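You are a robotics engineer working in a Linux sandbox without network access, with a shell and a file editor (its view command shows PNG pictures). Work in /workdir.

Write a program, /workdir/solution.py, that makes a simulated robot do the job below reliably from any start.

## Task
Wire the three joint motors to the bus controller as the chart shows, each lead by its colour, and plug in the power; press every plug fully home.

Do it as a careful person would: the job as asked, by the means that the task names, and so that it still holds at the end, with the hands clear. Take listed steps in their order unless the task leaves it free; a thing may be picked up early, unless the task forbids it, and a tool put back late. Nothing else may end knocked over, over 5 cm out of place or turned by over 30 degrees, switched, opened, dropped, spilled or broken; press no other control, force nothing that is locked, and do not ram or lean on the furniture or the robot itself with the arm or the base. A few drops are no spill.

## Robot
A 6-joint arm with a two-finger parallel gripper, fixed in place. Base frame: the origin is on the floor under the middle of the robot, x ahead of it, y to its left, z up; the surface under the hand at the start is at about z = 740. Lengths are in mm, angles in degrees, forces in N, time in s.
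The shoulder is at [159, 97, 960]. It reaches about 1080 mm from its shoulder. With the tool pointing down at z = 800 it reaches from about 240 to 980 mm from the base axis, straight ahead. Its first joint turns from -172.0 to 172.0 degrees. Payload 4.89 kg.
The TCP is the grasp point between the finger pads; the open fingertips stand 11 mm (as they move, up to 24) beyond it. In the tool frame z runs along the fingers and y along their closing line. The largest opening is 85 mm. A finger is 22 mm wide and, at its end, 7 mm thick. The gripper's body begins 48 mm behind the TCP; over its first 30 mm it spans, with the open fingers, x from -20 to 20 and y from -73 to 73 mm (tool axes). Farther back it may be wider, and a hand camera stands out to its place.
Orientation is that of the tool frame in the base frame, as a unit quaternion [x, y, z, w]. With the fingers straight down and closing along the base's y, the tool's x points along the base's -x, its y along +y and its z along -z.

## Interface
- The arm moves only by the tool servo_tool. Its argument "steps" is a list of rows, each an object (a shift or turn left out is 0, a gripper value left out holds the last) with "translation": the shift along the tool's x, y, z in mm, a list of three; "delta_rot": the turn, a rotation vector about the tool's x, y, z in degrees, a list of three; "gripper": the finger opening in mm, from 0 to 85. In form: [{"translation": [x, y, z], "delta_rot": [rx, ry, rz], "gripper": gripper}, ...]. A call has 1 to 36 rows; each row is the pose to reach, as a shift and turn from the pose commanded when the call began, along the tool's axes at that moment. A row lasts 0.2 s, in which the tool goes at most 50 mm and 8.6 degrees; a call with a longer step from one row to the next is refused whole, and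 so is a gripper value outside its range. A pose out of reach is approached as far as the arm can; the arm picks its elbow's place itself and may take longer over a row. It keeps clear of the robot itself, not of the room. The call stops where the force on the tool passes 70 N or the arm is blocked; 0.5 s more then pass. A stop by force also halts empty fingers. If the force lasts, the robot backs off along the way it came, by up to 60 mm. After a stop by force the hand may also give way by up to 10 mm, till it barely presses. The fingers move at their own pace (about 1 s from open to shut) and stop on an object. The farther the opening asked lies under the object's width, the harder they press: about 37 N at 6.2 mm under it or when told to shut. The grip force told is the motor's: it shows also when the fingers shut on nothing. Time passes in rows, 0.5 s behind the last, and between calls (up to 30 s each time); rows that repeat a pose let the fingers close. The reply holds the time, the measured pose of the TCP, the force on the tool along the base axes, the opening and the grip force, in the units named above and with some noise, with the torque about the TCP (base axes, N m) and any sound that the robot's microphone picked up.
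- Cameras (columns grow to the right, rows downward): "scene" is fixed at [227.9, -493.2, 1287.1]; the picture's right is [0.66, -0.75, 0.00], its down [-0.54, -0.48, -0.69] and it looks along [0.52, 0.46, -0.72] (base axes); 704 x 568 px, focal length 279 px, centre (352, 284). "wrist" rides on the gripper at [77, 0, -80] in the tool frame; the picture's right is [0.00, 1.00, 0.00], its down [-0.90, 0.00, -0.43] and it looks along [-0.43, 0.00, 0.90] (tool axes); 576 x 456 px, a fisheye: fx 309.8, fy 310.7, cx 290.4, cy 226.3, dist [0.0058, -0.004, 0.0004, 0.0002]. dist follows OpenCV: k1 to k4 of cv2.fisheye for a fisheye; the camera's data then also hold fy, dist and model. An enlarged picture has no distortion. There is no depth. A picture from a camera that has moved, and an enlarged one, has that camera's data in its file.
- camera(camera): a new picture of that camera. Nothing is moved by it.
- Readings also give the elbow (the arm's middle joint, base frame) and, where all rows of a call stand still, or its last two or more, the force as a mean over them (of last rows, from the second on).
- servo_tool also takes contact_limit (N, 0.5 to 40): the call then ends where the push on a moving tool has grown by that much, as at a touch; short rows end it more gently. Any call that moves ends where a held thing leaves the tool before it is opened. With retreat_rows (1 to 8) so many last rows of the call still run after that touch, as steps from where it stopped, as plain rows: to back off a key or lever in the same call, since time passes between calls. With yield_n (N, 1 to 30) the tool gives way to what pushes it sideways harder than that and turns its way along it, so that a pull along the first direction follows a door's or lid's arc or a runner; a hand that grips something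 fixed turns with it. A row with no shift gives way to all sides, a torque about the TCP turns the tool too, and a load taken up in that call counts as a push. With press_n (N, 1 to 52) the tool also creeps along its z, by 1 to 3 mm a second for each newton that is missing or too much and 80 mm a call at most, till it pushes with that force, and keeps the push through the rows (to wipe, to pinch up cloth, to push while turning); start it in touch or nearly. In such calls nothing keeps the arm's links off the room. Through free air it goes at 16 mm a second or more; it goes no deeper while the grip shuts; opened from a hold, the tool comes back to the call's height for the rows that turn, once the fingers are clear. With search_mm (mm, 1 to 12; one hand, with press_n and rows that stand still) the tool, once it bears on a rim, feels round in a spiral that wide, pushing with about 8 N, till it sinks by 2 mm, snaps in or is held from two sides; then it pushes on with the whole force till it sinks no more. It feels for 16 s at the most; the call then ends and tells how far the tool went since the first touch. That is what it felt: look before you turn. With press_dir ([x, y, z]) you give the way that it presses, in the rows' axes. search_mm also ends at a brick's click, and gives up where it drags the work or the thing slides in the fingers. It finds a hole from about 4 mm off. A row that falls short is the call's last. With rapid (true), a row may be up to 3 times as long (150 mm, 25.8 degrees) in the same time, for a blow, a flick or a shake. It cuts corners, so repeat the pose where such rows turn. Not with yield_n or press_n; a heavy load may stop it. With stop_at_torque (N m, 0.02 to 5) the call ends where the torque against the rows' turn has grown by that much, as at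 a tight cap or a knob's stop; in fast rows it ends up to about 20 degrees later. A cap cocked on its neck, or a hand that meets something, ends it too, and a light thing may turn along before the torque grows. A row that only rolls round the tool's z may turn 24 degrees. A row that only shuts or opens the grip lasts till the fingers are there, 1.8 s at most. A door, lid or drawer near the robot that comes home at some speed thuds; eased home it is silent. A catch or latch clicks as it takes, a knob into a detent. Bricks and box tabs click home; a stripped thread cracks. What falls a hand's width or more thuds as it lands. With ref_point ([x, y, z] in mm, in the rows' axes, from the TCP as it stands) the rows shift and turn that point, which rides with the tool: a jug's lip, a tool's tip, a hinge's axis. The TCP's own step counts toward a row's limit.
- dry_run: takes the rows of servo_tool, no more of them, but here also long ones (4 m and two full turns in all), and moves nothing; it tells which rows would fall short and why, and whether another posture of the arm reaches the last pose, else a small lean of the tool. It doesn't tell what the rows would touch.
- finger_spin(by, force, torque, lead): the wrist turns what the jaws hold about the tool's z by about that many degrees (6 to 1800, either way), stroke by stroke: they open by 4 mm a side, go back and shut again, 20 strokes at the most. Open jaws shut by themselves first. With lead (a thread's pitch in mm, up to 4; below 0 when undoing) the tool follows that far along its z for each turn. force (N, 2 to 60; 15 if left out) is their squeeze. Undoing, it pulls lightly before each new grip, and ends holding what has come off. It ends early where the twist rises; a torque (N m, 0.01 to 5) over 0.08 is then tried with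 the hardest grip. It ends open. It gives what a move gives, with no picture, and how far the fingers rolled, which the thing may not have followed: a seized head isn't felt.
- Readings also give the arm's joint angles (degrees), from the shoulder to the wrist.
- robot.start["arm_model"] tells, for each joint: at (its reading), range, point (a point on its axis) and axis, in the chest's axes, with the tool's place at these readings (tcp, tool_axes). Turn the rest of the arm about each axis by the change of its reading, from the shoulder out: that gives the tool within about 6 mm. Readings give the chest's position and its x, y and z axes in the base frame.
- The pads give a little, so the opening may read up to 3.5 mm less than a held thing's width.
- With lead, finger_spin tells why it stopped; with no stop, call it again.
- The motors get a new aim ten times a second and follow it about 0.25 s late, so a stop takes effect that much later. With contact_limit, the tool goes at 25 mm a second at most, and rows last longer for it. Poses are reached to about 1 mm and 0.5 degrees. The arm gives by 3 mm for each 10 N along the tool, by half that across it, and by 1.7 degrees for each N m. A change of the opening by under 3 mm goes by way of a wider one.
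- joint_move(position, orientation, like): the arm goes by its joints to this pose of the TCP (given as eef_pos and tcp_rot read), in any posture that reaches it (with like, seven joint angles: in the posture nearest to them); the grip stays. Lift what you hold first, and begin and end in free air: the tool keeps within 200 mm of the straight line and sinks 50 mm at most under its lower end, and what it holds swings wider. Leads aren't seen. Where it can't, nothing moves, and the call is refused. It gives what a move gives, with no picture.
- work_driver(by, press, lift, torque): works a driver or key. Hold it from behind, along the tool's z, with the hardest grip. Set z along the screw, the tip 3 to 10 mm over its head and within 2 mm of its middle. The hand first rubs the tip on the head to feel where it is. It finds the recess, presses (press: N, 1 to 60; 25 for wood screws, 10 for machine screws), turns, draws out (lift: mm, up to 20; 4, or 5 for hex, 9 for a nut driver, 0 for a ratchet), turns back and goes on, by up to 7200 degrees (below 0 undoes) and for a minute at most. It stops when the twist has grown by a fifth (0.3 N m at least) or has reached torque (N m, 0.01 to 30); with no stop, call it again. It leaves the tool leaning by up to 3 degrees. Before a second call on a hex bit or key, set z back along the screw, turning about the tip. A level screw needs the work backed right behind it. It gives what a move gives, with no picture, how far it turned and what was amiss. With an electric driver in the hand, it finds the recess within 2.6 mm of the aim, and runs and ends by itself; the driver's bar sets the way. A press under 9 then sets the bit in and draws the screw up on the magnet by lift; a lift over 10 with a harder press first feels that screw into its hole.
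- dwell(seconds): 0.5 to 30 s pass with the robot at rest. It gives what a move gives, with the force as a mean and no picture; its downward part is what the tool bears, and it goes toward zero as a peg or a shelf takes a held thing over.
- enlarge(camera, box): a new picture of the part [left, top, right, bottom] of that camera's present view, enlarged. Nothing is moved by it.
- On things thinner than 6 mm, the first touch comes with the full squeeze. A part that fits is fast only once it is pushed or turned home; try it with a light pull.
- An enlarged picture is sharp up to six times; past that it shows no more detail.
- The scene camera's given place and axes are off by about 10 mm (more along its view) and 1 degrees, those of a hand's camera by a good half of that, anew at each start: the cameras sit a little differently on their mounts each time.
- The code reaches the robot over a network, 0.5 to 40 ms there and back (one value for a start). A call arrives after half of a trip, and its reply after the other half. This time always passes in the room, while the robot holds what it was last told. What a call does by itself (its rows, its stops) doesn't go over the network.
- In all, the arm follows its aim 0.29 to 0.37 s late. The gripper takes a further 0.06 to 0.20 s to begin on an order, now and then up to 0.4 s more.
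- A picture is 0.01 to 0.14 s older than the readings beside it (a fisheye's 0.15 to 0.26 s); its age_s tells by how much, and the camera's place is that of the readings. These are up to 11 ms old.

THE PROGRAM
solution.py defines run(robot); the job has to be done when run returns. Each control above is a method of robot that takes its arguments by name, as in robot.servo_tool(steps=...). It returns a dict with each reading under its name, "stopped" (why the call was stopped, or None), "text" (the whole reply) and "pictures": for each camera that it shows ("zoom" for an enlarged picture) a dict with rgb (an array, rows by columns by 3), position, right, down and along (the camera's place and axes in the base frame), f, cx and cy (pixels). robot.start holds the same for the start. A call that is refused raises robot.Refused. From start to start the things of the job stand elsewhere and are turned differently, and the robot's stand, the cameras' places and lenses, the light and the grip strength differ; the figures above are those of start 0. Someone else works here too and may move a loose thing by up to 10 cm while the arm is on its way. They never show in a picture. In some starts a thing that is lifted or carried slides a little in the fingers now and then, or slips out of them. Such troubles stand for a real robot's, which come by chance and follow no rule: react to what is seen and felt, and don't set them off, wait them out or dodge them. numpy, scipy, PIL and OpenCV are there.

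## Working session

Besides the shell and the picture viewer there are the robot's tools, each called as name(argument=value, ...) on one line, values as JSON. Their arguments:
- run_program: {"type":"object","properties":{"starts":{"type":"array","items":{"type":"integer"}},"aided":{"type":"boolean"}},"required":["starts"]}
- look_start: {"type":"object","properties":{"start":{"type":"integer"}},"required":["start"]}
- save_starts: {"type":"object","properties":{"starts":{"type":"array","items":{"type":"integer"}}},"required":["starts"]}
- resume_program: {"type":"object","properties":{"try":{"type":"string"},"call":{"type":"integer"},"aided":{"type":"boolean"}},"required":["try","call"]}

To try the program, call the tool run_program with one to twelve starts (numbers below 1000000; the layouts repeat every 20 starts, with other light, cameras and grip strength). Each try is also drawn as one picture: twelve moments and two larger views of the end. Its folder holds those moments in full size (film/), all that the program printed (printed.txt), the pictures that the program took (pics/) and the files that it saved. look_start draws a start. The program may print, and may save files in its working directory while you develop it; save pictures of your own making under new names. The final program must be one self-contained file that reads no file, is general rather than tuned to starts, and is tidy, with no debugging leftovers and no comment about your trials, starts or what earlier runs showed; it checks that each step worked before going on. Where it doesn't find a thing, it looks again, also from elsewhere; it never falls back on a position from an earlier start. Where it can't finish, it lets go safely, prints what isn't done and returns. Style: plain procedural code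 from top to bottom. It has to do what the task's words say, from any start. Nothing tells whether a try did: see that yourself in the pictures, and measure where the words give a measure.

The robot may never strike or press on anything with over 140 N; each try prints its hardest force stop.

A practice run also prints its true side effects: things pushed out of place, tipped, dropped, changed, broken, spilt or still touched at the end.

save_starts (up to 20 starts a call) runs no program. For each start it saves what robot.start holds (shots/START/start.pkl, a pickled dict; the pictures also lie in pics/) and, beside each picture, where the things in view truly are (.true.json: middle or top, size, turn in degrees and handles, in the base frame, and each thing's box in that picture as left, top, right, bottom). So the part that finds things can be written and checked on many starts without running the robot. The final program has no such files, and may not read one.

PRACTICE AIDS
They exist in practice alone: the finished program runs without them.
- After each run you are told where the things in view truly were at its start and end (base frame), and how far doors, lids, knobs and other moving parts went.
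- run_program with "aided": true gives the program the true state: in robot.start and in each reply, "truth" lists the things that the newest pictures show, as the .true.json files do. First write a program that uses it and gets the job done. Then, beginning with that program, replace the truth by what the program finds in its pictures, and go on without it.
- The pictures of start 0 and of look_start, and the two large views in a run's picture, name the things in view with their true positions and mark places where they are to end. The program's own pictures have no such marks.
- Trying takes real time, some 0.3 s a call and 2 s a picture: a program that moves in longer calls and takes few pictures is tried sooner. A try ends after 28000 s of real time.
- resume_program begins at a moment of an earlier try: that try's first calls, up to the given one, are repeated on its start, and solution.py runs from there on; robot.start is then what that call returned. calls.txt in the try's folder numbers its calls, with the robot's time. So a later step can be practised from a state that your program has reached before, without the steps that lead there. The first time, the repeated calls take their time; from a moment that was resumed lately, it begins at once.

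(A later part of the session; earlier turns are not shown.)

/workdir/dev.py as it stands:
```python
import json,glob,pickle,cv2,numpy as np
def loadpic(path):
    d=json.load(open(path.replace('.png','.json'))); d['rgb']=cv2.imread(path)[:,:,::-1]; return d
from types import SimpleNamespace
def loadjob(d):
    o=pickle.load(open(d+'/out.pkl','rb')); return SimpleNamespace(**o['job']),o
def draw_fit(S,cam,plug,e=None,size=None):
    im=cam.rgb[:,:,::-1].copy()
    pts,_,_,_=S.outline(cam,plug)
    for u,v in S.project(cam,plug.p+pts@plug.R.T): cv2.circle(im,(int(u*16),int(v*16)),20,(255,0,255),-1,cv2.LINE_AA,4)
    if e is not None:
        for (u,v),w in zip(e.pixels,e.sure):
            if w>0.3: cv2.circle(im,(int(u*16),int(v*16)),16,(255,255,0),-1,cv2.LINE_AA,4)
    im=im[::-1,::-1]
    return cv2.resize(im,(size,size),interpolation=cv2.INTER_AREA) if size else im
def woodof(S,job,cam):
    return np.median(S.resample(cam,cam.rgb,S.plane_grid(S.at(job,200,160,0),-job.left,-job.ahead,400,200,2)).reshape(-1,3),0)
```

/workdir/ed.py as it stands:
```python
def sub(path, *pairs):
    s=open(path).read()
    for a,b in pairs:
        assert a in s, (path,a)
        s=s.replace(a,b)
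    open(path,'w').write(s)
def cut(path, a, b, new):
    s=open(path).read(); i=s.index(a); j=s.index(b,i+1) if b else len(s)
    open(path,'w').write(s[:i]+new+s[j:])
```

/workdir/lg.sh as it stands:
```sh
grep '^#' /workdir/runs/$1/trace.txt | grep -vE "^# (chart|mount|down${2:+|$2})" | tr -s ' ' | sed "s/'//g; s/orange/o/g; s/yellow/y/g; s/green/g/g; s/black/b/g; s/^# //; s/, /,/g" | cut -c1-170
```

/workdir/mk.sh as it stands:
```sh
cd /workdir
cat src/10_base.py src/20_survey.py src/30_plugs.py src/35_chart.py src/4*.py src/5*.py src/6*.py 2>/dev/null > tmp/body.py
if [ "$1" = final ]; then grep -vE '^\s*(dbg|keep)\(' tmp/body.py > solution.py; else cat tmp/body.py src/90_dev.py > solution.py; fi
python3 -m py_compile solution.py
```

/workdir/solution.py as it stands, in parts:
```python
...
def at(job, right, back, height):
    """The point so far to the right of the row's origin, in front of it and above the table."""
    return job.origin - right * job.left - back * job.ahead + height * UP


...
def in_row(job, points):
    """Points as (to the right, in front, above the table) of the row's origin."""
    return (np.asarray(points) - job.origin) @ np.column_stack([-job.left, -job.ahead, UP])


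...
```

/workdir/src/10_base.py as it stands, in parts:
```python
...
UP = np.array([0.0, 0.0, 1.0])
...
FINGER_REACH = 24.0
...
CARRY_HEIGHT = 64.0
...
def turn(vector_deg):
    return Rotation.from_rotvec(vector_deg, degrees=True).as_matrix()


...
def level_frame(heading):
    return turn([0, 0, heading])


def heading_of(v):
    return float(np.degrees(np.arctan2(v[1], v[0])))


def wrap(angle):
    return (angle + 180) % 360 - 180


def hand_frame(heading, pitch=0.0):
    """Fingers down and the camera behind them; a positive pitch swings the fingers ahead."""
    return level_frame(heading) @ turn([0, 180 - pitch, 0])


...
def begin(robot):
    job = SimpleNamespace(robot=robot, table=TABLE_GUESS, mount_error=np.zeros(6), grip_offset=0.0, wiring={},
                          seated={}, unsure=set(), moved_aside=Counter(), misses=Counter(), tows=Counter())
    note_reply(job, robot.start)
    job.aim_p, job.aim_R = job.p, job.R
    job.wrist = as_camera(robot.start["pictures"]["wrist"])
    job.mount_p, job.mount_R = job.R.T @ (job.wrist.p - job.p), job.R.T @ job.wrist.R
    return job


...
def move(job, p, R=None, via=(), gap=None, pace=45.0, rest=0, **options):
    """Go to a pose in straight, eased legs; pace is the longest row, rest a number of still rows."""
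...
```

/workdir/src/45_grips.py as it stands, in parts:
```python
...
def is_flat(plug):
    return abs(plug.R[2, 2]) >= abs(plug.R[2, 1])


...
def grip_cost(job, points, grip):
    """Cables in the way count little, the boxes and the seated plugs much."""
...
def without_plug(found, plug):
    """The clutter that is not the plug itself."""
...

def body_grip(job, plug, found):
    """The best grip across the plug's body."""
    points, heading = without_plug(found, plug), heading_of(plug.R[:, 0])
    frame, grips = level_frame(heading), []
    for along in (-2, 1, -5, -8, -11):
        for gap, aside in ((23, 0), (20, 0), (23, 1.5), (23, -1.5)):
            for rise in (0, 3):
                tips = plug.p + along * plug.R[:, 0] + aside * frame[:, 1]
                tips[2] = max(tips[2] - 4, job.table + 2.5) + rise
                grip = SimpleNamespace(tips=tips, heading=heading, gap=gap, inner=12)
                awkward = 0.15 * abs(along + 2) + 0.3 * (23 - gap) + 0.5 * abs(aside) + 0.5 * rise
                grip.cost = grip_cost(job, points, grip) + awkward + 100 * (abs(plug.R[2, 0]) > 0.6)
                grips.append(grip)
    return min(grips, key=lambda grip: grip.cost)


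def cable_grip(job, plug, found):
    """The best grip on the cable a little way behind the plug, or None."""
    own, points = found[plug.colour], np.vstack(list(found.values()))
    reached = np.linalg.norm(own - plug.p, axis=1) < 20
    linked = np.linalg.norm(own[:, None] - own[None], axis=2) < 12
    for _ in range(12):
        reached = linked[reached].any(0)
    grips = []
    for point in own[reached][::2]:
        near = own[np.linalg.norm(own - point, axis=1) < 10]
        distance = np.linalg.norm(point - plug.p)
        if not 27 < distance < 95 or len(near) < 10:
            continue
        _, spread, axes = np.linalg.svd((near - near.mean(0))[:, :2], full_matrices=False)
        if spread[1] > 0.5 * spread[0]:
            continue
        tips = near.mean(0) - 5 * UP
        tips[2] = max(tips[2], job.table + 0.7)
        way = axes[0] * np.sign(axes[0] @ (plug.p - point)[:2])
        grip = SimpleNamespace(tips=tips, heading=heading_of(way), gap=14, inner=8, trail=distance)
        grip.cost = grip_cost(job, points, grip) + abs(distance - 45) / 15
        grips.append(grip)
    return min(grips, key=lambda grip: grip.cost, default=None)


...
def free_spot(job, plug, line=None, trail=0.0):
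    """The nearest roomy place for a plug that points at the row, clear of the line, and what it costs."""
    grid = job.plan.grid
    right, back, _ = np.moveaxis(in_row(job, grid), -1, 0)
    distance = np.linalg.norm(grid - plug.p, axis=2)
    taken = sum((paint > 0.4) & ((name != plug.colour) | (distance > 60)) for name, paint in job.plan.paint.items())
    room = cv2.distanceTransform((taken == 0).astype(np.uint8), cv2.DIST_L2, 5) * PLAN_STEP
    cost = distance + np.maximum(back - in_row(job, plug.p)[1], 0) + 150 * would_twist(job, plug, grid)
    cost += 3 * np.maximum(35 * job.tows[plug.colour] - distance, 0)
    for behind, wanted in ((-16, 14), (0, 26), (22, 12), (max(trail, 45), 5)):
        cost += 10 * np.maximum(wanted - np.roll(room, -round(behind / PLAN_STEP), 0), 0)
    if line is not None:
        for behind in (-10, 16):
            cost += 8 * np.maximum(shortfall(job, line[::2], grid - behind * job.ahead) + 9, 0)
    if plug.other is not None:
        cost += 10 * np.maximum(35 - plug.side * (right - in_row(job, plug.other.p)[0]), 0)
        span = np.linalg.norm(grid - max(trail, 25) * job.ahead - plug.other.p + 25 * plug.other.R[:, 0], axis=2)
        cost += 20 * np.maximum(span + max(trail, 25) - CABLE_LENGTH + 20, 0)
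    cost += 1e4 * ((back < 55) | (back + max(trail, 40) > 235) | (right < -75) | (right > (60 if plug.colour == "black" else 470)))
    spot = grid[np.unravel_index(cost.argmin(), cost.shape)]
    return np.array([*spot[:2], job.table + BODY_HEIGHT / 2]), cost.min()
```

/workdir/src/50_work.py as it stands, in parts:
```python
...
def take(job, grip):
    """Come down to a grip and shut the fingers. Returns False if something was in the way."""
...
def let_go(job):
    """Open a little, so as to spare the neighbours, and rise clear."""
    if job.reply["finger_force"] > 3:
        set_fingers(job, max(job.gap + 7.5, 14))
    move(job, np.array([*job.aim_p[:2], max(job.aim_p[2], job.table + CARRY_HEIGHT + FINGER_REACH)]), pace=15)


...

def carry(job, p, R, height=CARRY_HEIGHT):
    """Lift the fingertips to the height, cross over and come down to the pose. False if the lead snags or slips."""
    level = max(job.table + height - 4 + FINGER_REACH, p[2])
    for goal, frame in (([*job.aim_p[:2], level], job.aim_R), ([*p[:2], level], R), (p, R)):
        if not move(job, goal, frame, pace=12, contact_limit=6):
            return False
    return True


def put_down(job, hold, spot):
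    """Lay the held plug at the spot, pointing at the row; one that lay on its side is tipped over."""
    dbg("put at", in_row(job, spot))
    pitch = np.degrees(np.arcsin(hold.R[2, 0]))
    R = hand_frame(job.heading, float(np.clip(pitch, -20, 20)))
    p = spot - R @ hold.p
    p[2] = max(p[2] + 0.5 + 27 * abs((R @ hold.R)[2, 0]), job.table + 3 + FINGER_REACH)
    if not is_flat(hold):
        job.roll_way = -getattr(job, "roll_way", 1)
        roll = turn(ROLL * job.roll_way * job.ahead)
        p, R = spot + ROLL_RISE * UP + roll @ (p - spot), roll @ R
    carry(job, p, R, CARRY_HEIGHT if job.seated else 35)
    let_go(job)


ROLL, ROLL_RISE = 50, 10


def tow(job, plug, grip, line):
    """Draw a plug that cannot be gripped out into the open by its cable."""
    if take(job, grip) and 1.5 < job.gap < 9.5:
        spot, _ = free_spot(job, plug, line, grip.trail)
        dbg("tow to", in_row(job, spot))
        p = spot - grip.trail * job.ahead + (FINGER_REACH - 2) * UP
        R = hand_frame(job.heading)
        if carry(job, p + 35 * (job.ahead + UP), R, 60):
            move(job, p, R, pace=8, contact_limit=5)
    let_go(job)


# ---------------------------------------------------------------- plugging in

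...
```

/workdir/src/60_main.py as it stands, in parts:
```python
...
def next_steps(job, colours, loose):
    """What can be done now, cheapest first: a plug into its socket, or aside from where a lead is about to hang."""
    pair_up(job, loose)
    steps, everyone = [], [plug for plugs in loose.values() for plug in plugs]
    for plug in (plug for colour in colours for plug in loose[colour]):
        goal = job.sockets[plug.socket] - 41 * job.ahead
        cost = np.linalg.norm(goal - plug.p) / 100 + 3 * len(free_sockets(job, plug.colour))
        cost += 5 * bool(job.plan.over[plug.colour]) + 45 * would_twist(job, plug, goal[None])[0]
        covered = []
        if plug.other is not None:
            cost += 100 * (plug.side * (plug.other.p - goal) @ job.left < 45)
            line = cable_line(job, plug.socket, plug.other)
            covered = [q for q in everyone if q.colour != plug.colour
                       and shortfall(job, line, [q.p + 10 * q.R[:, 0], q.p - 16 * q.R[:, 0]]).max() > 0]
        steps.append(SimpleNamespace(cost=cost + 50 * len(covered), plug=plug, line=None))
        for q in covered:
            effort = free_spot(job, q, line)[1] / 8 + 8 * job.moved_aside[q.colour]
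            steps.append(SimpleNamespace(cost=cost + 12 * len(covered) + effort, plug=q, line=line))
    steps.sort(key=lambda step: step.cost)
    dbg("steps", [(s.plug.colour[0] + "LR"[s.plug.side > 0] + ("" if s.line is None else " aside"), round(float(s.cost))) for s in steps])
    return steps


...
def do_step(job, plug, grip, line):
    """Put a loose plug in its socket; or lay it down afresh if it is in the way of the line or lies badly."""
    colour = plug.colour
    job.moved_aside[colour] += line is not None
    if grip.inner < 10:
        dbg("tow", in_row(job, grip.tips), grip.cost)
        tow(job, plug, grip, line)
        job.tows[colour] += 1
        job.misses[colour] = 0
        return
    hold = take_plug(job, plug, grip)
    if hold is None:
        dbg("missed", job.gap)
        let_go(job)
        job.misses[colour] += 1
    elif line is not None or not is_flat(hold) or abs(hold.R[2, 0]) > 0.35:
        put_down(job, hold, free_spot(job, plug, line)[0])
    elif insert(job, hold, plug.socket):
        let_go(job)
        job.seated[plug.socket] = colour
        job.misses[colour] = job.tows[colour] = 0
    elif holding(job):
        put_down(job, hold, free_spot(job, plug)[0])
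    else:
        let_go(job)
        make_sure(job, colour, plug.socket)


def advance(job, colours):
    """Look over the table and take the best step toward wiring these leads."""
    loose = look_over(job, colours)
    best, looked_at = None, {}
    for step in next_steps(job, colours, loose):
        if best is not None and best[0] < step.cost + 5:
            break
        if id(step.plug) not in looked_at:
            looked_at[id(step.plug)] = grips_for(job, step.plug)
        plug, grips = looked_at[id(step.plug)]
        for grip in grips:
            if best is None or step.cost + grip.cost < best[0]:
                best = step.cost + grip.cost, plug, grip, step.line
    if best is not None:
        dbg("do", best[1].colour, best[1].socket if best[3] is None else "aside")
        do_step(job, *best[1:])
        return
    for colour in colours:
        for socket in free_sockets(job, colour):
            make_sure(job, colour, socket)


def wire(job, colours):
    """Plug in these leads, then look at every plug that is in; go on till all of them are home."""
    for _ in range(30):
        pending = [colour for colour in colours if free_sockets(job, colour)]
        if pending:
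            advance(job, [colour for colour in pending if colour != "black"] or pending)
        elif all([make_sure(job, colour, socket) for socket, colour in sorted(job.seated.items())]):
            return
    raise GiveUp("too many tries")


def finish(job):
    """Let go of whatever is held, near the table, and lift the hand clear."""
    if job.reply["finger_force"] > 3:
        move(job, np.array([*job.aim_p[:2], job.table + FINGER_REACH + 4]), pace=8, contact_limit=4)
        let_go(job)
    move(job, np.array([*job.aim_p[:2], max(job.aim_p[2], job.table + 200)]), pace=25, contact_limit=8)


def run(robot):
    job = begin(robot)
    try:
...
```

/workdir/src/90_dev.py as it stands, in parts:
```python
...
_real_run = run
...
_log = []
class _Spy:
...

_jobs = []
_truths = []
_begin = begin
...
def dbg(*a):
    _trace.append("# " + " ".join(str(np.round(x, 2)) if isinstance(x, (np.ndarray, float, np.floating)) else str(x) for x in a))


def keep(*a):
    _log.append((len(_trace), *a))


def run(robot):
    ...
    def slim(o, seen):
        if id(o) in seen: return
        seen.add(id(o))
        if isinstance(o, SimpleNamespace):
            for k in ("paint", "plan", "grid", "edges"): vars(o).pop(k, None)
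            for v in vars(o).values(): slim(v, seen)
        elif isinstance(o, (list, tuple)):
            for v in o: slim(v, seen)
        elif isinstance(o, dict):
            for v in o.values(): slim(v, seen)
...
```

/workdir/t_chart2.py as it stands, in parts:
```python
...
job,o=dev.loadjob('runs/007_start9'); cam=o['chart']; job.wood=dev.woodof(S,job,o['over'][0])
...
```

```bash
cd /workdir && cat > tmp/e.py <<'E'
from ed import *
cut('src/50_work.py','def carry','# ---------------------------------------------------------------- plugging in','''def carry(job, p, R, height=CARRY_HEIGHT):
    """Lift the fingertips to the height, cross over and come down to the pose. False if the lead snags or slips."""
    level = max(job.table + height - 4 + FINGER_REACH, p[2])
    start = job.aim_p - max(38 - in_row(job, job.aim_p)[1], 0) * job.ahead
    for goal, frame in (([*start[:2], level], job.aim_R), ([*p[:2], level], R), (p, R)):
        if not move(job, goal, frame, pace=12, contact_limit=6):
            return False
    return True


def lower_and_let_go(job):
    """Let go where the hand is, but first bring what it holds down as far as it goes easily."""
    if job.reply["finger_force"] > 3 and job.gap > 1.5:
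        move(job, np.array([*job.aim_p[:2], job.table + FINGER_REACH + 6]), pace=5, contact_limit=3)
    let_go(job)


def put_down(job, hold, spot, swing=0):
    """Lay the held plug at the spot with the hand swung from the row; one that lay on its side is tipped over."""
    dbg("put at", in_row(job, spot), swing)
    pitch = 0 if swing else np.degrees(np.arcsin(hold.R[2, 0]))
    R = hand_frame(job.heading + swing, float(np.clip(pitch, -20, 20)))
    p = spot - R @ hold.p
    p[2] = max(p[2] + 0.5 + 27 * abs((R @ hold.R)[2, 0]), job.table + 3 + FINGER_REACH)
    if not is_flat(hold):
        job.roll_way = -job.roll_way
        roll = turn(50 * job.roll_way * R[:, 0])
        p, R = spot + 10 * UP + roll @ (p - spot), roll @ R
    if carry(job, p, R, CARRY_HEIGHT if job.seated else 35):
        let_go(job)
    else:
        lower_and_let_go(job)


def tow(job, plug, grip, line):
    """Draw a plug that cannot be gripped out into the open by its cable."""
    if not take(job, grip) or not 1.5 < job.gap < 9.5:
        let_go(job)
        return
    spot, _ = free_spot(job, plug, line, grip.trail)
    dbg("tow to", in_row(job, spot))
    p = spot - grip.trail * job.ahead + (FINGER_REACH - 2) * UP
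    R = hand_frame(job.heading + grip.swing)
    if carry(job, p + 35 * (job.ahead + UP), R, 60) and move(job, p, R, pace=8, contact_limit=5):
        let_go(job)
    else:
        lower_and_let_go(job)


''')
sub('src/45_grips.py',
('''def body_grip(job, plug, found):
    """The best grip across the plug's body."""
    points, heading = without_plug(found, plug), heading_of(plug.R[:, 0])
    frame, grips = level_frame(heading), []
''','''def new_grip(job, tips, way, gap, inner):
    """A grip along a way. If that points off the row, the hand takes it backward and swings it halfway round."""
    off = wrap(heading_of(way) - job.heading)
    backward = abs(off) > 125
    return SimpleNamespace(tips=tips, gap=gap, inner=inner, heading=job.heading + wrap(off + 180 * backward),
                           swing=-100 * np.sign(off) * backward)


def body_grip(job, plug, found):
    """The best grip across the plug's body."""
    points, frame, grips = without_plug(found, plug), level_frame(heading_of(plug.R[:, 0])), []
'''),
("grip = SimpleNamespace(tips=tips, heading=heading, gap=gap, inner=12)","grip = new_grip(job, tips, plug.R[:, 0], gap, 12)"),
("""        grip = SimpleNamespace(tips=tips, heading=heading_of(way), gap=14, inner=8, trail=distance)
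        grip.cost = grip_cost(job, points, grip) + abs(distance - 45) / 15
""","""        grip = new_grip(job, tips, way, 14, 8)
        grip.trail, grip.cost = distance, grip_cost(job, points, grip) + abs(distance - 45) / 15
"""),
("""        cost += 10 * np.maximum(35 - plug.side * (right - in_row(job, plug.other.p)[0]), 0)
""","""        cost += np.interp(plug.side * (right - in_row(job, plug.other.p)[0]), [-200, 35, 75], [2500, 90, 0])
"""))
sub('src/10_base.py',("wiring={},\n","roll_way=1,\n                          wiring={},"),("wiring={},                          seated","wiring={}, seated"))
sub('src/60_main.py',
("steps.append(SimpleNamespace(cost=cost + 50 * len(covered), plug=plug, line=None))","steps.append(SimpleNamespace(cost=cost + 50 * len(covered), plug=plug, line=None, reason=None))"),
("""            effort = free_spot(job, q, line)[1] / 8 + 8 * job.moved_aside[q.colour]
            steps.append(SimpleNamespace(cost=cost + 12 * len(covered) + effort, plug=q, line=line))
""","""            reason = q.socket, plug.colour
            effort = free_spot(job, q, line)[1] / 8 + 25 * job.moved_aside[reason]
            steps.append(SimpleNamespace(cost=cost + 12 * len(covered) + effort, plug=q, line=line, reason=reason))
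"""),
("    job.moved_aside[colour] += line is not None\n",""),
("""    elif line is not None or not is_flat(hold) or abs(hold.R[2, 0]) > 0.35:
        put_down(job, hold, free_spot(job, plug, line)[0])""","""    elif line is not None or grip.swing or not is_flat(hold) or abs(hold.R[2, 0]) > 0.35:
        put_down(job, hold, free_spot(job, plug, line)[0], grip.swing)"""),
("best = step.cost + grip.cost, plug, grip, step.line","best = step.cost + grip.cost, plug, grip, step"),
("""        dbg("do", best[1].colour, best[1].socket if best[3] is None else "aside")
        do_step(job, *best[1:])
""","""        _, plug, grip, step = best
        dbg("do", plug.colour, plug.socket, "" if step.line is None else "aside")
        job.moved_aside[step.reason] += 1
        do_step(job, plug, grip, step.line)
"""),
("range(30)","range(40)"))
cut('src/60_main.py','def finish','def run','''def finish(job):
    """Let go of whatever is held and draw the hand up and back, clear of the work."""
    if job.reply["finger_force"] > 3:
        lower_and_let_go(job)
    move(job, np.array([*job.aim_p[:2], max(job.aim_p[2], job.table + 220)]), pace=25)
    if job.seated:
        move(job, at(job, 150, 110, 280), hand_frame(job.heading))


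''')
sub('src/90_dev.py',("""            for k in ("paint", "plan", "grid", "edges"): vars(o).pop(k, None)
""","""            for k in ("paint", "plan", "grid", "edges"): vars(o).pop(k, None)
            if isinstance(getattr(o, "rgb", None), np.ndarray):
                if id(o.rgb) not in _jpg: _jpg[id(o.rgb)] = (o.rgb, cv2.imencode(".jpg", o.rgb, [cv2.IMWRITE_JPEG_QUALITY, 94, cv2.IMWRITE_JPEG_SAMPLING_FACTOR, cv2.IMWRITE_JPEG_SAMPLING_FACTOR_444])[1].tobytes())
                o.rgb = _jpg[id(o.rgb)][1]
"""),("_jobs = []","_jobs = []\n_jpg = {}"))
sub('dev.py',("o=pickle.load(open(d+'/out.pkl','rb')); return","o=pickle.load(open(d+'/out.pkl','rb')); unz(o,set()); return"),
("def loadjob","""def unz(o,seen):
    if id(o) in seen: return
    seen.add(id(o))
    if isinstance(o,SimpleNamespace):
        if isinstance(getattr(o,'rgb',None),bytes): o.rgb=cv2.imdecode(np.frombuffer(o.rgb,np.uint8),1)
        for v in vars(o).values(): unz(v,seen)
    elif isinstance(o,(list,tuple)):
        for v in o: unz(v,seen)
    elif isinstance(o,dict):
        for v in o.values(): unz(v,seen)
def loadjob"""))
E
PYTHONPATH=. python3 tmp/e.py; sh mk.sh && sed -n 104,110p src/10_base.py && python3 -c "
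import cv2,numpy as np
print(len(cv2.imencode('.jpg', np.zeros((9,9,3),np.uint8), [cv2.IMWRITE_JPEG_QUALITY, 94, cv2.IMWRITE_JPEG_SAMPLING_FACTOR, cv2.IMWRITE_JPEG_SAMPLING_FACTOR_444])[1]))"; python3 -m pyflakes solution.py 2>&1 | head
```

```text
def disc(diameter):
    return cv2.getStructuringElement(cv2.MORPH_ELLIPSE, (int(diameter) | 1,) * 2)


def blobs(mask, least):
634
python3.13: No module named pyflakes
```

run_program(starts=[20,21,22,26,27,36,38], aided=false)

```text
start 20: the program ran to its end; ended at 839 s after 442 calls; force stops 0; side effects: none; picture: runs/014_start20/film.png
truly, at the start (base frame, mm): orange lead middle [475.0, -196.0, 743.0]; orange plug middle [568.0, -228.0, 746.0], turned -136.0 degrees; orange plug middle [505.0, -290.0, 746.0], turned -136.0 degrees; yellow lead middle [361.0, -256.0, 744.0]; yellow plug middle [443.0, -309.0, 746.0], turned -149.0 degrees; yellow plug middle [368.0, -355.0, 747.0], turned -150.0 degrees; green lead middle [379.0, -317.0, 743.0]; green plug middle [438.0, -396.0, 746.0], turned -170.0 degrees; green plug middle [351.0, -412.0, 746.0], turned -170.0 degrees; power lead middle [627.0, -146.0, 749.0]; black plug middle [638.0, -203.0, 746.0], turned -137.0 degrees
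truly, at the end (base frame, mm): orange lead middle [489.0, -318.0, 770.0]; orange plug middle [605.0, -310.0, 782.0], turned -135.0 degrees; orange plug middle [481.0, -435.0, 782.0], turned -135.0 degrees; yellow lead middle [445.0, -354.0, 772.0]; yellow plug middle [552.0, -364.0, 782.0], turned -135.0 degrees; yellow plug middle [456.0, -460.0, 782.0], turned -135.0 degrees; green lead middle [412.0, -391.0, 771.0]; green plug middle [526.0, -389.0, 782.0], turned -135.0 degrees; green plug middle [410.0, -505.0, 782.0], turned -135.0 degrees; power lead middle [608.0, -197.0, 760.0]; black plug middle [634.0, -279.0, 782.0], turned -135.0 degrees; wiring chart middle [728.0, -631.0, 873.0], turned -148.0 degrees
Done: every plug is home.

start 21: the program ran to its end; ended at 587 s after 345 calls; force stops 0; side effects: none; picture: runs/014_start21/film.png
truly, at the start (base frame, mm): orange lead middle [399.0, -334.0, 743.0]; orange plug middle [499.0, -336.0, 746.0], turned -118.0 degrees; orange plug middle [454.0, -417.0, 746.0], turned -118.0 degrees; yellow lead middle [386.0, -323.0, 744.0]; yellow plug middle [470.0, -381.0, 746.0], turned -149.0 degrees; yellow plug middle [395.0, -413.0, 746.0], turned -142.0 degrees; green lead middle [213.0, -527.0, 743.0]; green plug middle [311.0, -533.0, 746.0], turned -120.0 degrees; green plug middle [267.0, -610.0, 746.0], turned -120.0 degrees; power lead middle [538.0, -229.0, 749.0]; black plug middle [529.0, -297.0, 746.0], turned -137.0 degrees; wiring chart middle [577.0, -707.0, 873.0], turned -154.0 degrees
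truly, at the end (base frame, mm): orange lead middle [418.0, -388.0, 770.0]; orange plug middle [535.0, -381.0, 782.0], turned -135.0 degrees; orange plug middle [411.0, -505.0, 782.0], turned -135.0 degrees; yellow lead middle [374.0, -423.0, 770.0]; yellow plug middle [481.0, -434.0, 782.0], turned -135.0 degrees; yellow plug middle [385.0, -531.0, 782.0], turned -135.0 degrees; green lead middle [341.0, -461.0, 773.0]; green plug middle [456.0, -460.0, 782.0], turned -135.0 degrees; green plug middle [340.0, -576.0, 782.0], turned -135.0 degrees; power lead middle [539.0, -265.0, 760.0]; black plug middle [563.0, -350.0, 782.0], turned -135.0 degrees; wiring chart middle [577.0, -707.0, 873.0], turned -154.0 degrees
Done: every plug is home.

start 22: the program ran to its end; ended at 716 s after 398 calls; force stops 0; side effects: none; picture: runs/014_start22/film.png
truly, at the start (base frame, mm): orange lead middle [517.0, -287.0, 743.0]; orange plug middle [596.0, -345.0, 746.0], turned -153.0 degrees; orange plug middle [518.0, -385.0, 746.0], turned -153.0 degrees; yellow lead middle [406.0, -382.0, 743.0]; yellow plug middle [483.0, -442.0, 746.0], turned -155.0 degrees; yellow plug middle [404.0, -480.0, 746.0], turned -155.0 degrees; green lead middle [298.0, -598.0, 743.0]; green plug middle [395.0, -609.0, 746.0], turned -123.0 degrees; green plug middle [347.0, -683.0, 746.0], turned -123.0 degrees; power lead middle [652.0, -271.0, 749.0]; black plug middle [666.0, -342.0, 746.0], turned -141.0 degrees
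truly, at the end (base frame, mm): orange lead middle [525.0, -422.0, 772.0]; orange plug middle [641.0, -416.0, 782.0], turned -135.0 degrees; orange plug middle [517.0, -540.0, 782.0], turned -135.0 degrees; yellow lead middle [481.0, -459.0, 768.0]; yellow plug middle [588.0, -470.0, 782.0], turned -135.0 degrees; yellow plug middle [491.0, -566.0, 782.0], turned -135.0 degrees; green lead middle [447.0, -496.0, 773.0]; green plug middle [562.0, -495.0, 782.0], turned -135.0 degrees; green plug middle [446.0, -611.0, 782.0], turned -135.0 degrees; power lead middle [643.0, -303.0, 760.0]; black plug middle [670.0, -385.0, 782.0], turned -135.0 degrees; wiring chart middle [748.0, -652.0, 873.0], turned -140.0 degrees
Done: every plug is home.

start 26: the program ran to its end; ended at 627 s after 363 calls; force stops 0; side effects: none; picture: runs/014_start26/film.png
truly, at the start (base frame, mm): orange lead middle [485.0, -268.0, 743.0]; orange plug middle [573.0, -310.0, 746.0], turned -142.0 degrees; orange plug middle [504.0, -364.0, 746.0], turned -142.0 degrees; yellow lead middle [358.0, -344.0, 743.0]; yellow plug middle [443.0, -394.0, 746.0], turned -147.0 degrees; yellow plug middle [369.0, -442.0, 746.0], turned -147.0 degrees; green lead middle [285.0, -524.0, 743.0]; green plug middle [383.0, -531.0, 746.0], turned -120.0 degrees; green plug middle [339.0, -607.0, 746.0], turned -120.0 degrees; power lead middle [615.0, -241.0, 749.0]; black plug middle [634.0, -314.0, 746.0], turned -135.0 degrees; wiring chart middle [664.0, -707.0, 873.0], turned -140.0 degrees
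truly, at the end (base frame, mm): orange lead middle [489.0, -388.0, 772.0]; orange plug middle [606.0, -381.0, 782.0], turned -135.0 degrees; orange plug middle [482.0, -505.0, 782.0], turned -135.0 degrees; yellow lead middle [445.0, -424.0, 768.0]; yellow plug middle [552.0, -434.0, 782.0], turned -135.0 degrees; yellow plug middle [456.0, -531.0, 782.0], turned -135.0 degrees; green lead middle [412.0, -461.0, 774.0]; green plug middle [527.0, -460.0, 782.0], turned -135.0 degrees; green plug middle [411.0, -576.0, 782.0], turned -135.0 degrees; power lead middle [608.0, -267.0, 760.0]; black plug middle [634.0, -350.0, 782.0], turned -135.0 degrees; wiring chart middle [664.0, -707.0, 873.0], turned -140.0 degrees
Done: every plug is home.

start 27: the program did not end by itself; ended at 578 s after 342 calls; force stops 0; side effects: none; picture: runs/014_start27/film.png
truly, at the start (base frame, mm): orange lead middle [494.0, -314.0, 743.0]; orange plug middle [592.0, -305.0, 746.0], turned -112.0 degrees; orange plug middle [560.0, -387.0, 746.0], turned -112.0 degrees; yellow lead middle [348.0, -473.0, 743.0]; yellow plug middle [445.0, -459.0, 746.0], turned -108.0 degrees; yellow plug middle [418.0, -543.0, 746.0], turned -108.0 degrees; green lead middle [257.0, -605.0, 743.0]; green plug middle [354.0, -593.0, 746.0], turned -109.0 degrees; green plug middle [325.0, -676.0, 746.0], turned -109.0 degrees; power lead middle [625.0, -298.0, 755.0]; black plug middle [647.0, -362.0, 746.0], turned -138.0 degrees
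truly, at the end (base frame, mm): orange lead middle [488.0, -458.0, 774.0]; orange plug middle [606.0, -451.0, 782.0], turned -135.0 degrees; orange plug middle [481.0, -576.0, 782.0], turned -135.0 degrees; yellow lead middle [445.0, -494.0, 768.0]; yellow plug middle [552.0, -505.0, 782.0], turned -135.0 degrees; yellow plug middle [456.0, -601.0, 782.0], turned -135.0 degrees; green lead middle [412.0, -532.0, 771.0]; green plug middle [527.0, -530.0, 782.0], turned -135.0 degrees; green plug middle [411.0, -647.0, 782.0], turned -135.0 degrees; power lead middle [607.0, -337.0, 765.0]; black plug middle [634.0, -420.0, 782.0], turned -135.0 degrees; wiring chart middle [706.0, -767.0, 873.0], turned -147.0 degrees

start 36: the program ran to its end; ended at 776 s after 414 calls; force stops 0; side effects: none; picture: runs/014_start36/film.png
truly, at the start (base frame, mm): orange lead middle [469.0, -413.0, 744.0]; orange plug middle [565.0, -393.0, 746.0], turned -105.0 degrees; orange plug middle [543.0, -478.0, 746.0], turned -105.0 degrees; yellow lead middle [423.0, -461.0, 743.0]; yellow plug middle [508.0, -506.0, 747.0], turned -147.0 degrees; yellow plug middle [436.0, -561.0, 746.0], turned -146.0 degrees; green lead middle [318.0, -630.0, 743.0]; green plug middle [415.0, -645.0, 746.0], turned -125.0 degrees; green plug middle [364.0, -717.0, 746.0], turned -125.0 degrees; power lead middle [648.0, -338.0, 749.0]; black plug middle [648.0, -409.0, 746.0], turned -143.0 degrees
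truly, at the end (base frame, mm): orange lead middle [525.0, -493.0, 772.0]; orange plug middle [641.0, -487.0, 782.0], turned -135.0 degrees; orange plug middle [517.0, -611.0, 782.0], turned -135.0 degrees; yellow lead middle [482.0, -530.0, 767.0]; yellow plug middle [588.0, -540.0, 782.0], turned -135.0 degrees; yellow plug middle [491.0, -637.0, 782.0], turned -135.0 degrees; green lead middle [448.0, -567.0, 769.0]; green plug middle [562.0, -566.0, 782.0], turned -135.0 degrees; green plug middle [446.0, -682.0, 782.0], turned -135.0 degrees; power lead middle [643.0, -374.0, 760.0]; black plug middle [670.0, -456.0, 782.0], turned -135.0 degrees; wiring chart middle [783.0, -779.0, 873.0], turned -144.0 degrees
Done: every plug is home.

start 38: the program did not end by itself; ended at 475 s after 299 calls; force stops 0; side effects: rig power plug is still touched; picture: runs/014_start38/film.png
truly, at the start (base frame, mm): orange lead middle [606.0, -374.0, 743.0]; orange plug middle [671.0, -447.0, 746.0], turned -165.0 degrees; orange plug middle [586.0, -470.0, 746.0], turned -165.0 degrees; yellow lead middle [476.0, -456.0, 743.0]; yellow plug middle [549.0, -523.0, 746.0], turned -159.0 degrees; yellow plug middle [466.0, -554.0, 746.0], turned -159.0 degrees; green lead middle [370.0, -672.0, 743.0]; green plug middle [468.0, -683.0, 746.0], turned -123.0 degrees; green plug middle [420.0, -757.0, 746.0], turned -123.0 degrees; power lead middle [718.0, -330.0, 749.0]; black plug middle [708.0, -396.0, 746.0], turned -141.0 degrees
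truly, at the end (base frame, mm): orange lead middle [595.0, -494.0, 772.0]; orange plug middle [712.0, -487.0, 782.0], turned -135.0 degrees; orange plug middle [587.0, -611.0, 782.0], turned -135.0 degrees; yellow lead middle [551.0, -529.0, 768.0]; yellow plug middle [658.0, -540.0, 782.0], turned -135.0 degrees; yellow plug middle [562.0, -636.0, 782.0], turned -135.0 degrees; green lead middle [518.0, -567.0, 773.0]; green plug middle [633.0, -566.0, 782.0], turned -135.0 degrees; green plug middle [517.0, -682.0, 782.0], turned -135.0 degrees; power lead middle [715.0, -332.0, 773.0]; black plug middle [708.0, -396.0, 804.0], turned -141.0 degrees; wiring chart middle [879.0, -794.0, 873.0], turned -121.0 degrees
```

```bash
cd /workdir; for s in 27 38; do ls -la runs/014_start$s; cat runs/014_start$s/printed.txt | tail -5; tail -4 runs/014_start$s/calls.txt; done; ls -la runs/014_start*/out.pkl; free -m; dmesg 2>/dev/null | tail -5; cat /sys/fs/cgroup/memory.events /sys/fs/cgroup/memory.peak /sys/fs/cgroup/memory.max 2>/dev/null
```

```text
total 1268
drwxr-xr-x  4 agent agent    4096 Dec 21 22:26 .
drwxr-xr-x 39 agent agent    4096 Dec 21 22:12 ..
-rw-r--r--  1 agent agent    7385 Jan  1  1970 calls.txt
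drwxr-xr-x  2 agent agent    4096 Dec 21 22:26 film
-rw-r--r--  1 agent agent 1198554 Jan  1  1970 film.png
drwxr-xr-x  2 agent agent   12288 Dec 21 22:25 pics
-rw-r--r--  1 agent agent       0 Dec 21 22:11 printed.txt
-rw-r--r--  1 agent agent   62363 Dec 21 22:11 solution.py
339 552.9 s enlarge
340 556.6 s servo_tool
341 561.6 s enlarge
342 577.7 s servo_tool
total 1284
drwxr-xr-x  4 agent agent    4096 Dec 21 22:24 .
drwxr-xr-x 39 agent agent    4096 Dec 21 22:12 ..
-rw-r--r--  1 agent agent    6438 Jan  1  1970 calls.txt
drwxr-xr-x  2 agent agent    4096 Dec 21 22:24 film
-rw-r--r--  1 agent agent 1222914 Jan  1  1970 film.png
drwxr-xr-x  2 agent agent    4096 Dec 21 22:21 pics
-rw-r--r--  1 agent agent       0 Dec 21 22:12 printed.txt
-rw-r--r--  1 agent agent   62363 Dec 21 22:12 solution.py
296 469.0 s servo_tool
297 470.7 s servo_tool
298 472.0 s servo_tool
299 475.2 s servo_tool
-rw-r--r-- 1 agent agent 8586778 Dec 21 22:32 runs/014_start20/out.pkl
-rw-r--r-- 1 agent agent 6074657 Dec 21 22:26 runs/014_start21/out.pkl
-rw-r--r-- 1 agent agent 7418300 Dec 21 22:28 runs/014_start22/out.pkl
-rw-r--r-- 1 agent agent 6736960 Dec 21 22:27 runs/014_start26/out.pkl
-rw-r--r-- 1 agent agent 7921778 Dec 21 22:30 runs/014_start36/out.pkl
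               total        used        free      shared  buff/cache   available
Mem:            3987         256        3836          13          36        3730
Swap:              0           0           0
```

```bash
cd /workdir && cat > tmp/e.py <<'E'
from ed import *
cut('src/90_dev.py','def keep',None,'''def _slim(o):
    if isinstance(o, SimpleNamespace):
        d = {k: _slim(v) for k, v in vars(o).items() if k not in ("paint", "plan", "grid", "edges", "robot", "other", "reply")}
        if isinstance(d.get("rgb"), np.ndarray):
            d["rgb"] = cv2.imencode(".jpg", d["rgb"], [cv2.IMWRITE_JPEG_QUALITY, 94, cv2.IMWRITE_JPEG_SAMPLING_FACTOR, cv2.IMWRITE_JPEG_SAMPLING_FACTOR_444])[1].tobytes()
        return SimpleNamespace(**d)
    if isinstance(o, (list, tuple)):
        return type(o)(_slim(v) for v in o)
    if type(o) is dict:
        return {k: _slim(v) for k, v in o.items()}
    return o


def keep(*a):
    _log.append((len(_trace), *_slim(a)))


def run(robot):
    import pickle, traceback, resource, time
    try:
        _real_run(_Spy(robot))
    except Exception:
        print("CRASH", traceback.format_exc()[-1500:])
    dbg("peak MB", resource.getrusage(resource.RUSAGE_SELF).ru_maxrss // 1024, "cpu s", round(time.process_time()))
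    open("trace.txt", "w").write("\\n".join(_trace))
    pickle.dump({"job": vars(_slim(_jobs[0])), "log": _log, "truth": _truths}, open("out.pkl", "wb"))
''')
sub('src/90_dev.py',("\n_jpg = {}",""))
E
PYTHONPATH=. python3 tmp/e.py; sh mk.sh; python3 - <<'E'
import dev,numpy as np
job,o=dev.loadjob('runs/014_start20')
from types import SimpleNamespace
tot=0;n=0
for l in o['log']:
    for c in (l[2] if isinstance(l[2],list) else [l[2]]):
        tot+=c.rgb.shape[0]*c.rgb.shape[1]*(3+20); n+=1
print(n,'pictures',tot/1e6,'MB with paints', c.rgb.shape)
E
for s in 20 21 22 26 36; do echo == $s; sh lg.sh 014_start$s 'over|socket|pressed|under|steps|pushed|hold' | grep -v '^seen' | tr '\n' ';'; echo; sh lg.sh 014_start$s | grep -E '^hold' | cut -c5- | tr '\n' ';'; echo; done
```

```text
112 pictures 808.551936 MB with paints (576, 576, 3)
== 20
do o 1 ;do y 5 ;do o 4 aside;put at [138. 60. 6.5] 0.0;do g 3 aside;put at [216. 98. 6.5] 0.0;do y 2 aside;tow [148.61 146.61 23.25] 12.03;tow to [128. 156. 6.5];do o 4 ;do g 3 ;do y 2 ;do g 6 ;do b 0 ;
 [ 0.48 0.57 -0.42] [ 0.01 -0.88 -0.03] 1.0; [ 0.48 -0.12 -0.61] [ 0. -0.82 -0.15] 1.0; [ 0.53 0.1 -0.48] [ 0.02 -0.2 -0.13] 1.0; [ 0.64 0.21 -0.39] [-0. -0.6 -0.01] 1.0; [ 0.46 -0.08 -0.82] [ 0. -0.77 0.16] 1.0; [ 0.82 0.34 -0.5 ] [ 0.01 -0.6 -0.26] 1.0; [ 0.41 -0.23 -0.59] [ 0.01 -0.26 -0.04] 1.0; [ 0.46 -0.07 -0.61] [ 0.01 0.13 -0.01] 1.0; [ 0.6 -0.15 -0.38] [0. 0.12 0.01] 1.0; [ 0.5 0.24 -0.53] [ 0. -0.04 0.04] 1.0; [ 0.55 -0.29 -0.46] [0.01 0.22 0.11] 0.8;
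== 21
do y 5 ;do o 1 ;do o 4 ;do y 2 ;do g 3 ;do g 6 ;do b 0 ;
 [-0.02 -0.95 -0.78] [ 0.03 -0.36 -0.21] 0.99; [ 0.52 -0.37 -0.72] [ 0. -0.99 -0.13] 1.0; [ 1.07 -0.47 -0.94] [-0.02 -0.09 0.14] 0.99; [ 0.87 -0.15 -0.33] [-0.02 -0.31 0.15] 1.0; [ 0.69 -0.24 -0.52] [-0.02 -1.45 0.14] 1.0; [-0.01 0.51 -0.79] [ 0. -0.33 -0.19] 1.0; [ 0.39 0.19 -0.58] [-0. 0.32 0.12] 0.93;
== 22
do o 1 ;do y 5 ;do o 4 aside;put at [ 96. 142. 6.5] 0.0;do y 2 aside;put at [132. 68. 6.5] -0.0;do o 4 ;do y 2 ;do g 3 ;do g 6 ;do b 0 ;
 [ 0.65 -0.56 -0.88] [ 0.02 -0.84 -0.14] 1.0; [ 0.42 -0.19 -0.67] [ 0.02 -1.35 -0.09] 1.0; [ 0.34 -0.25 -1.21] [ 0.03 -0.69 -0.09] 1.0; [ 0.22 0.24 -1.13] [ 0.01 -0.61 -0.04] 1.0; [ 0.22 -0.41 -0.56] [ 0.02 -0.82 -0.08] 1.0; [ 1.14 -0.1 -0.64] [ 0. -1.24 0.03] 1.0; [ 0. 0.03 -1.03] [ 0.04 -0.89 -0.39] 1.0; [ 0.1 -0.38 0.34] [-0.01 -0.73 0.08] 0.69;
== 26
do o 1 ;do y 5 ;do y 2 aside;put at [126. 70. 6.5] -0.0;do o 4 ;do y 2 ;do g 3 ;do g 6 ;do b 0 ;
 [ 0.49 0.04 -0.69] [ 0. -0.9 -0.12] 1.0; [ 0.25 0.11 -0.5 ] [ 0.02 -1.14 -0.13] 1.0; [ 0.73 -0.19 -0.43] [-0. -0.87 0.03] 1.0; [ 0.58 0.04 -0.49] [-0. -1.15 0.09] 1.0; [ 0.42 -0.03 -0.39] [-0.01 -1.96 -0.11] 1.0; [ 0.34 0.15 -0.55] [-0. -0.37 -0.12] 0.86; [ 0.54 0.06 -0.21] [-0.02 1.38 0.13] 0.72;
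== 36
do y 5 ;do g 3 ;do g 6 ;do y 2 aside;tow [128.45 130.51 1.45] 13.19;tow to [58. 56. 6.5];do o 4 ;missed 22.9;do o 4 ;tow [111.61 125.31 3.37] 27.55;tow to [80. 56. 6.5];do o 4 ;do y 2 ;do o 1 ;do b 0 ;
 [ 0.7 0.41 -0.65] [ 0.01 -1.18 -0.03] 1.0; [ 0.44 0.02 -0.59] [-0. -1.09 0.07] 0.93; [ 0.38 -0.11 -0.65] [ 0.02 -2.46 -0.2 ] 1.0; [ 0.48 -0.35 -0.7 ] [ 0. -0.69 0. ] 0.97; [ 0.21 0.2 -0.57] [-0.04 -1.58 0.2 ] 1.0; [-0.21 0.26 -1.07] [ 0. -1.38 0.29] 1.0; [ 0.53 0.06 -0.23] [-0. 1.19 0.21] 0.88;
```

```bash
cd /workdir && sh lg.sh 014_start20 'over|under|steps' | head -40; grep 'mount' runs/014_start20/trace.txt;  sh lg.sh 014_start22 'over|under|steps|socket|seen' | head -30
```

```text
seen o [-10.24 98.57 6.32] head -0.45 up [-0.01 -0.03 1. ] 0.92 cost 0.0 23 [-2. -0. -3.82]
do o 1 
hold [ 0.48 0.57 -0.42] [ 0.01 -0.88 -0.03] 1.0
pushed [-4.69 0. -0.42] [-8.2 0.57 1.1 ]
pressed True [ 1.04 0.07 -0.22]
seen y [220. 150.23 7.28] head -15.03 up [-0.05 0.03 1. ] 0.97 cost 16.74 23 [-10.99 -1.5 -0.46]
do y 5 
hold [ 0.48 -0.12 -0.61] [ 0. -0.82 -0.15] 1.0
pushed [-3.99 -0.08 0.3 ] [-1.13 -0.85 -0.9 ]
pressed True [0.61 0.13 0.2 ]
seen o [116.07 69.7 6.47] head -22.52 up [ 0.01 -0. 1. ] 0.97 cost 0.0 23 [-2. 0. -3.97]
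do o 4 aside
put at [138. 60. 6.5] 0.0
seen g [199.86 70.95 6.21] head -34.94 up [-0. -0.01 1. ] 0.97 cost 0.0 23 [-2. 0. -3.71]
do g 3 aside
put at [216. 98. 6.5] 0.0
seen y [118.26 115.91 14.19] head 44.05 up [-0.44 -0.01 0.9 ] 0.82 cost 23.15 23 [-9.89 -1.5 3.81]
do y 2 aside
tow [148.61 146.61 23.25] 12.03
tow to [128. 156. 6.5]
seen o [136.92 47.48 6.25] head -22.9 up [ 0. -0.02 1. ] 0.95 cost 0.0 23 [-2. -0. -3.75]
do o 4 
hold [ 0.53 0.1 -0.48] [ 0.02 -0.2 -0.13] 1.0
pushed [-4.66 -0.26 0.07] [-7.42 0.64 -1.2 ]
pressed True [ 0.85 -0.26 0.07]
seen g [278.22 123.81 6.15] head -0.98 up [-0. -0.04 1. ] 0.89 cost 10.2 23 [ 1. -1.5 -3.65]
seen g [215.63 99.12 6.52] head -9.29 up [0. 0.01 1. ] 0.89 cost 3.35 23 [-11. -0. -4.02]
do g 3 
hold [ 0.64 0.21 -0.39] [-0. -0.6 -0.01] 1.0
pushed [-3.84 0. 0.07] [-0.78 -0.07 -0.4 ]
pressed True [0.9 0.07 0.17]
seen y [116.45 178.52 6.53] head 53.95 up [-0.01 -0.03 1. ] 0.99 cost 0.0 23 [-2. 0. -3.98]
do y 2 
hold [ 0.46 -0.08 -0.82] [ 0. -0.77 0.16] 1.0
pushed [-4.69 0.1 -0.11] [-6.86 -0.49 -0.9 ]
pressed True [ 0.82 0.1 -0.21]
seen g [286.27 101.22 6.6 ] head -49.93 up [-0. -0.02 1. ] 0.96 cost 0.0 23 [-2. -0. -4.]
do g 6 
hold [ 0.82 0.34 -0.5 ] [ 0.01 -0.6 -0.26] 1.0
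pushed [-10.82 0. -0.23] [-0.71 0.85 -0.3 ]
# mount [  3.48   3.94 -12.03  -0.09  -0.21   0.77] table 740.11 [145. 113.  74.]
do o 1 
hold [ 0.65 -0.56 -0.88] [ 0.02 -0.84 -0.14] 1.0
pushed [-4.05 -0.04 -0.11] [-10.04 -0.57 2.4 ]
pressed True [0.97 0.17 0.09]
do y 5 
hold [ 0.42 -0.19 -0.67] [ 0.02 -1.35 -0.09] 1.0
pushed [-4.23 0.15 -0.11] [-7.14 0.49 2.5 ]
pressed True [ 1.15 0.16 -0.11]
do o 4 aside
put at [ 96. 142. 6.5] 0.0
do y 2 aside
put at [132. 68. 6.5] -0.0
do o 4 
hold [ 0.34 -0.25 -1.21] [ 0.03 -0.69 -0.09] 1.0
pushed [-10.39 0.24 0.05] [ 0.71 -0.71 1.8 ]
hold [ 0.22 0.24 -1.13] [ 0.01 -0.61 -0.04] 1.0
pushed [-4.17 0.06 -1.51] [-8.77 0.7 -0.8 ]
pressed True [ 1.06 0.06 -1.51]
do y 2 
hold [ 0.22 -0.41 -0.56] [ 0.02 -0.82 -0.08] 1.0
pushed [-4.52 -0.15 0.06] [-7.92 0.42 0.9 ]
pressed True [ 0.78 -0.08 0.06]
do g 3 
hold [ 1.14 -0.1 -0.64] [ 0. -1.24 0.03] 1.0
pushed [-4.57 0.28 -0.57] [-5.73 -0.64 0.8 ]
pressed True [ 1.37 -0.01 -0.27]
do g 6 
hold [ 0. 0.03 -1.03] [ 0.04 -0.89 -0.39] 1.0
pushed [-4.01 0.1 -0.37] [-6.79 -0. 1.1 ]
pressed True [ 1.51 -0.18 -0.27]
```

```bash
cd /workdir && n=$(grep -n 'do green 6' runs/014_start20/trace.txt | cut -d: -f1); sed -n "$((n+10)),$((n+62))p" runs/014_start20/trace.txt | grep -v creep | sed 's/\[-\?[0-9]*, -\?[0-9]*, 0, [-0-9, ]*\]//' | cut -c1-200; grep -h "pushed" runs/01[34]_*/trace.txt | awk '{print $3}' | tr -d '[' | sort -n | head -12 | tr '\n' ' '; grep -h "pushed" runs/01[34]_*/trace.txt | wc -l
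```

```text
286 487.1 insert>carry>move>send n=3 {'contact_limit': 6} aim[297.4  43.3  62.2] at[296.9  43.8  61.4] F[-0.4  0.1 -0.1] gap 15.2  []
287 do_step>insert>see_hold>look_closely enlarge
# hold [ 0.82  0.34 -0.5 ] [ 0.01 -0.6  -0.26] 1.0
292 498.0 do_step>insert>move>send n=12 {'contact_limit': 9} aim[297.7  18.6  62.4] at[297.7  27.4  62.2] F[-0.8  0.7 -0.3] gap 15.0  ["stopped in row 8: the force on the tool changed by as much as wa
# pushed [-10.82   0.    -0.23] [-0.71  0.85 -0.3 ]
293 500.5 do_step>insert>move>send n=5 {} aim[297.7  43.6  62.4] at[297.9  43.5  62.7] F[ 0.5  0.8 -0.9] gap 15.0  []
294 do_step>insert>see_hold>look_closely enlarge
# hold [ 0.41 -0.23 -0.59] [ 0.01 -0.26 -0.04] 1.0
299 511.7 do_step>insert>move>send n=12 {'contact_limit': 9} aim[297.5  18.7  64.5] at[297.2  27.1  62.8] F[ 0.3 -0.6 -3. ] gap 15.0  ["stopped in row 8: the force on the tool changed by as much as wa
# pushed [-10.41   0.35  -1.67] [ 0.57 -0.28 -3.  ]
300 514.2 do_step>insert>move>send n=5 {} aim[297.5  43.7  64.5] at[298.1  43.7  64.2] F[-0.5 -0.8 -0.1] gap 15.0  []
301 do_step>insert>see_hold>look_closely enlarge
# hold [ 0.46 -0.07 -0.61] [ 0.01  0.13 -0.01] 1.0
306 525.4 do_step>insert>move>send n=12 {'contact_limit': 9} aim[297.4  18.9  61.1] at[297.2  26.9  62.3] F[ 0.4 -0.4  2.6] gap 15.0  ["stopped in row 7: the force on the tool changed by as much as wa
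# pushed [-10.06   0.28   1.19] [ 0.35 -0.35  2.6 ]
307 528.0 do_step>insert>move>send n=6 {} aim[297.4  43.9  61.1] at[298.1  43.6  61.4] F[ 0.1  0.1 -1.3] gap 15.0  []
308 do_step>insert>see_hold>look_closely enlarge
# hold [ 0.6  -0.15 -0.38] [0.   0.12 0.01] 1.0
313 539.7 do_step>insert>move>send n=12 {'contact_limit': 9} aim[295.8  19.1  63. ] at[295.4  28.9  62.9] F[ 0.2  0.6 -0.9] gap 15.0  ["stopped in row 9: the force on the tool changed by as much as wa
# pushed [-11.71   0.39  -0.16] [-0.64 -0.21 -0.9 ]
314 553.1 do_step>insert>move>send n=5 {} aim[295.8  44.1  63. ] at[296.   44.2  63.1] F[-0.3 -0.   0.1] gap 15.0  []
315 do_step>insert>see_hold>look_closely enlarge
# hold [ 0.5   0.24 -0.53] [ 0.   -0.04  0.04] 1.0
320 565.5 do_step>insert>move>send n=12 {'contact_limit': 9} aim[299.   19.3  63.3] at[297.4  21.4  62.8] F[-0.9  6.3 -1.5] gap 15.0  []
# pushed [-4.1   1.58 -0.47] [-6.29  0.92 -1.5 ]
321 567.7 insert>press_home>move>send n=4 {} aim[299.   17.8  63.3] at[297.6  20.6  62.9] F[-1.5  8.9 -0.2] gap 15.0  []
322 570.0 insert>press_home>move>send n=4 {} aim[299.   16.3  63.3] at[297.8  18.8  62.8] F[-1.8  9.7  1.2] gap 15.0  []
323 572.2 insert>press_home>move>send n=4 {} aim[299.   14.8  63.3] at[297.6  17.1  62.7] F[-1.9  8.6  1.4] gap 15.0  ['heard: snap']
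324 574.4 insert>press_home>move>send n=4 {} aim[299.   13.3  63.3] at[297.9  15.9  62.7] F[-4.   9.6 -0.3] gap 15.0  []
325 576.5 insert>press_home>move>send n=4 {} aim[299.   11.8  63.3] at[297.9  15.8  62.8] F[-3.3 15.7  2.8] gap 15.0  []
# pressed True [ 1.56  1.15 -0.47]
326 578.4 insert>press_home>move>send n=2 {} aim[299.   15.8  63.3] at[297.8  16.   62.5] F[-3.5  1.5  0.4] gap 15.0  []
327 580.4 do_step>let_go>set_fingers>send n=1 {} aim[299.   15.8  63.3] at[299.1  15.6  62.8] F[-0.8  0.7 -0.1] gap 22.7  []
-11.71 -10.82 -10.41 -10.39 -10.06 -5.08 -5.05 -4.95 -4.9 -4.86 -4.8 -4.76 82
```

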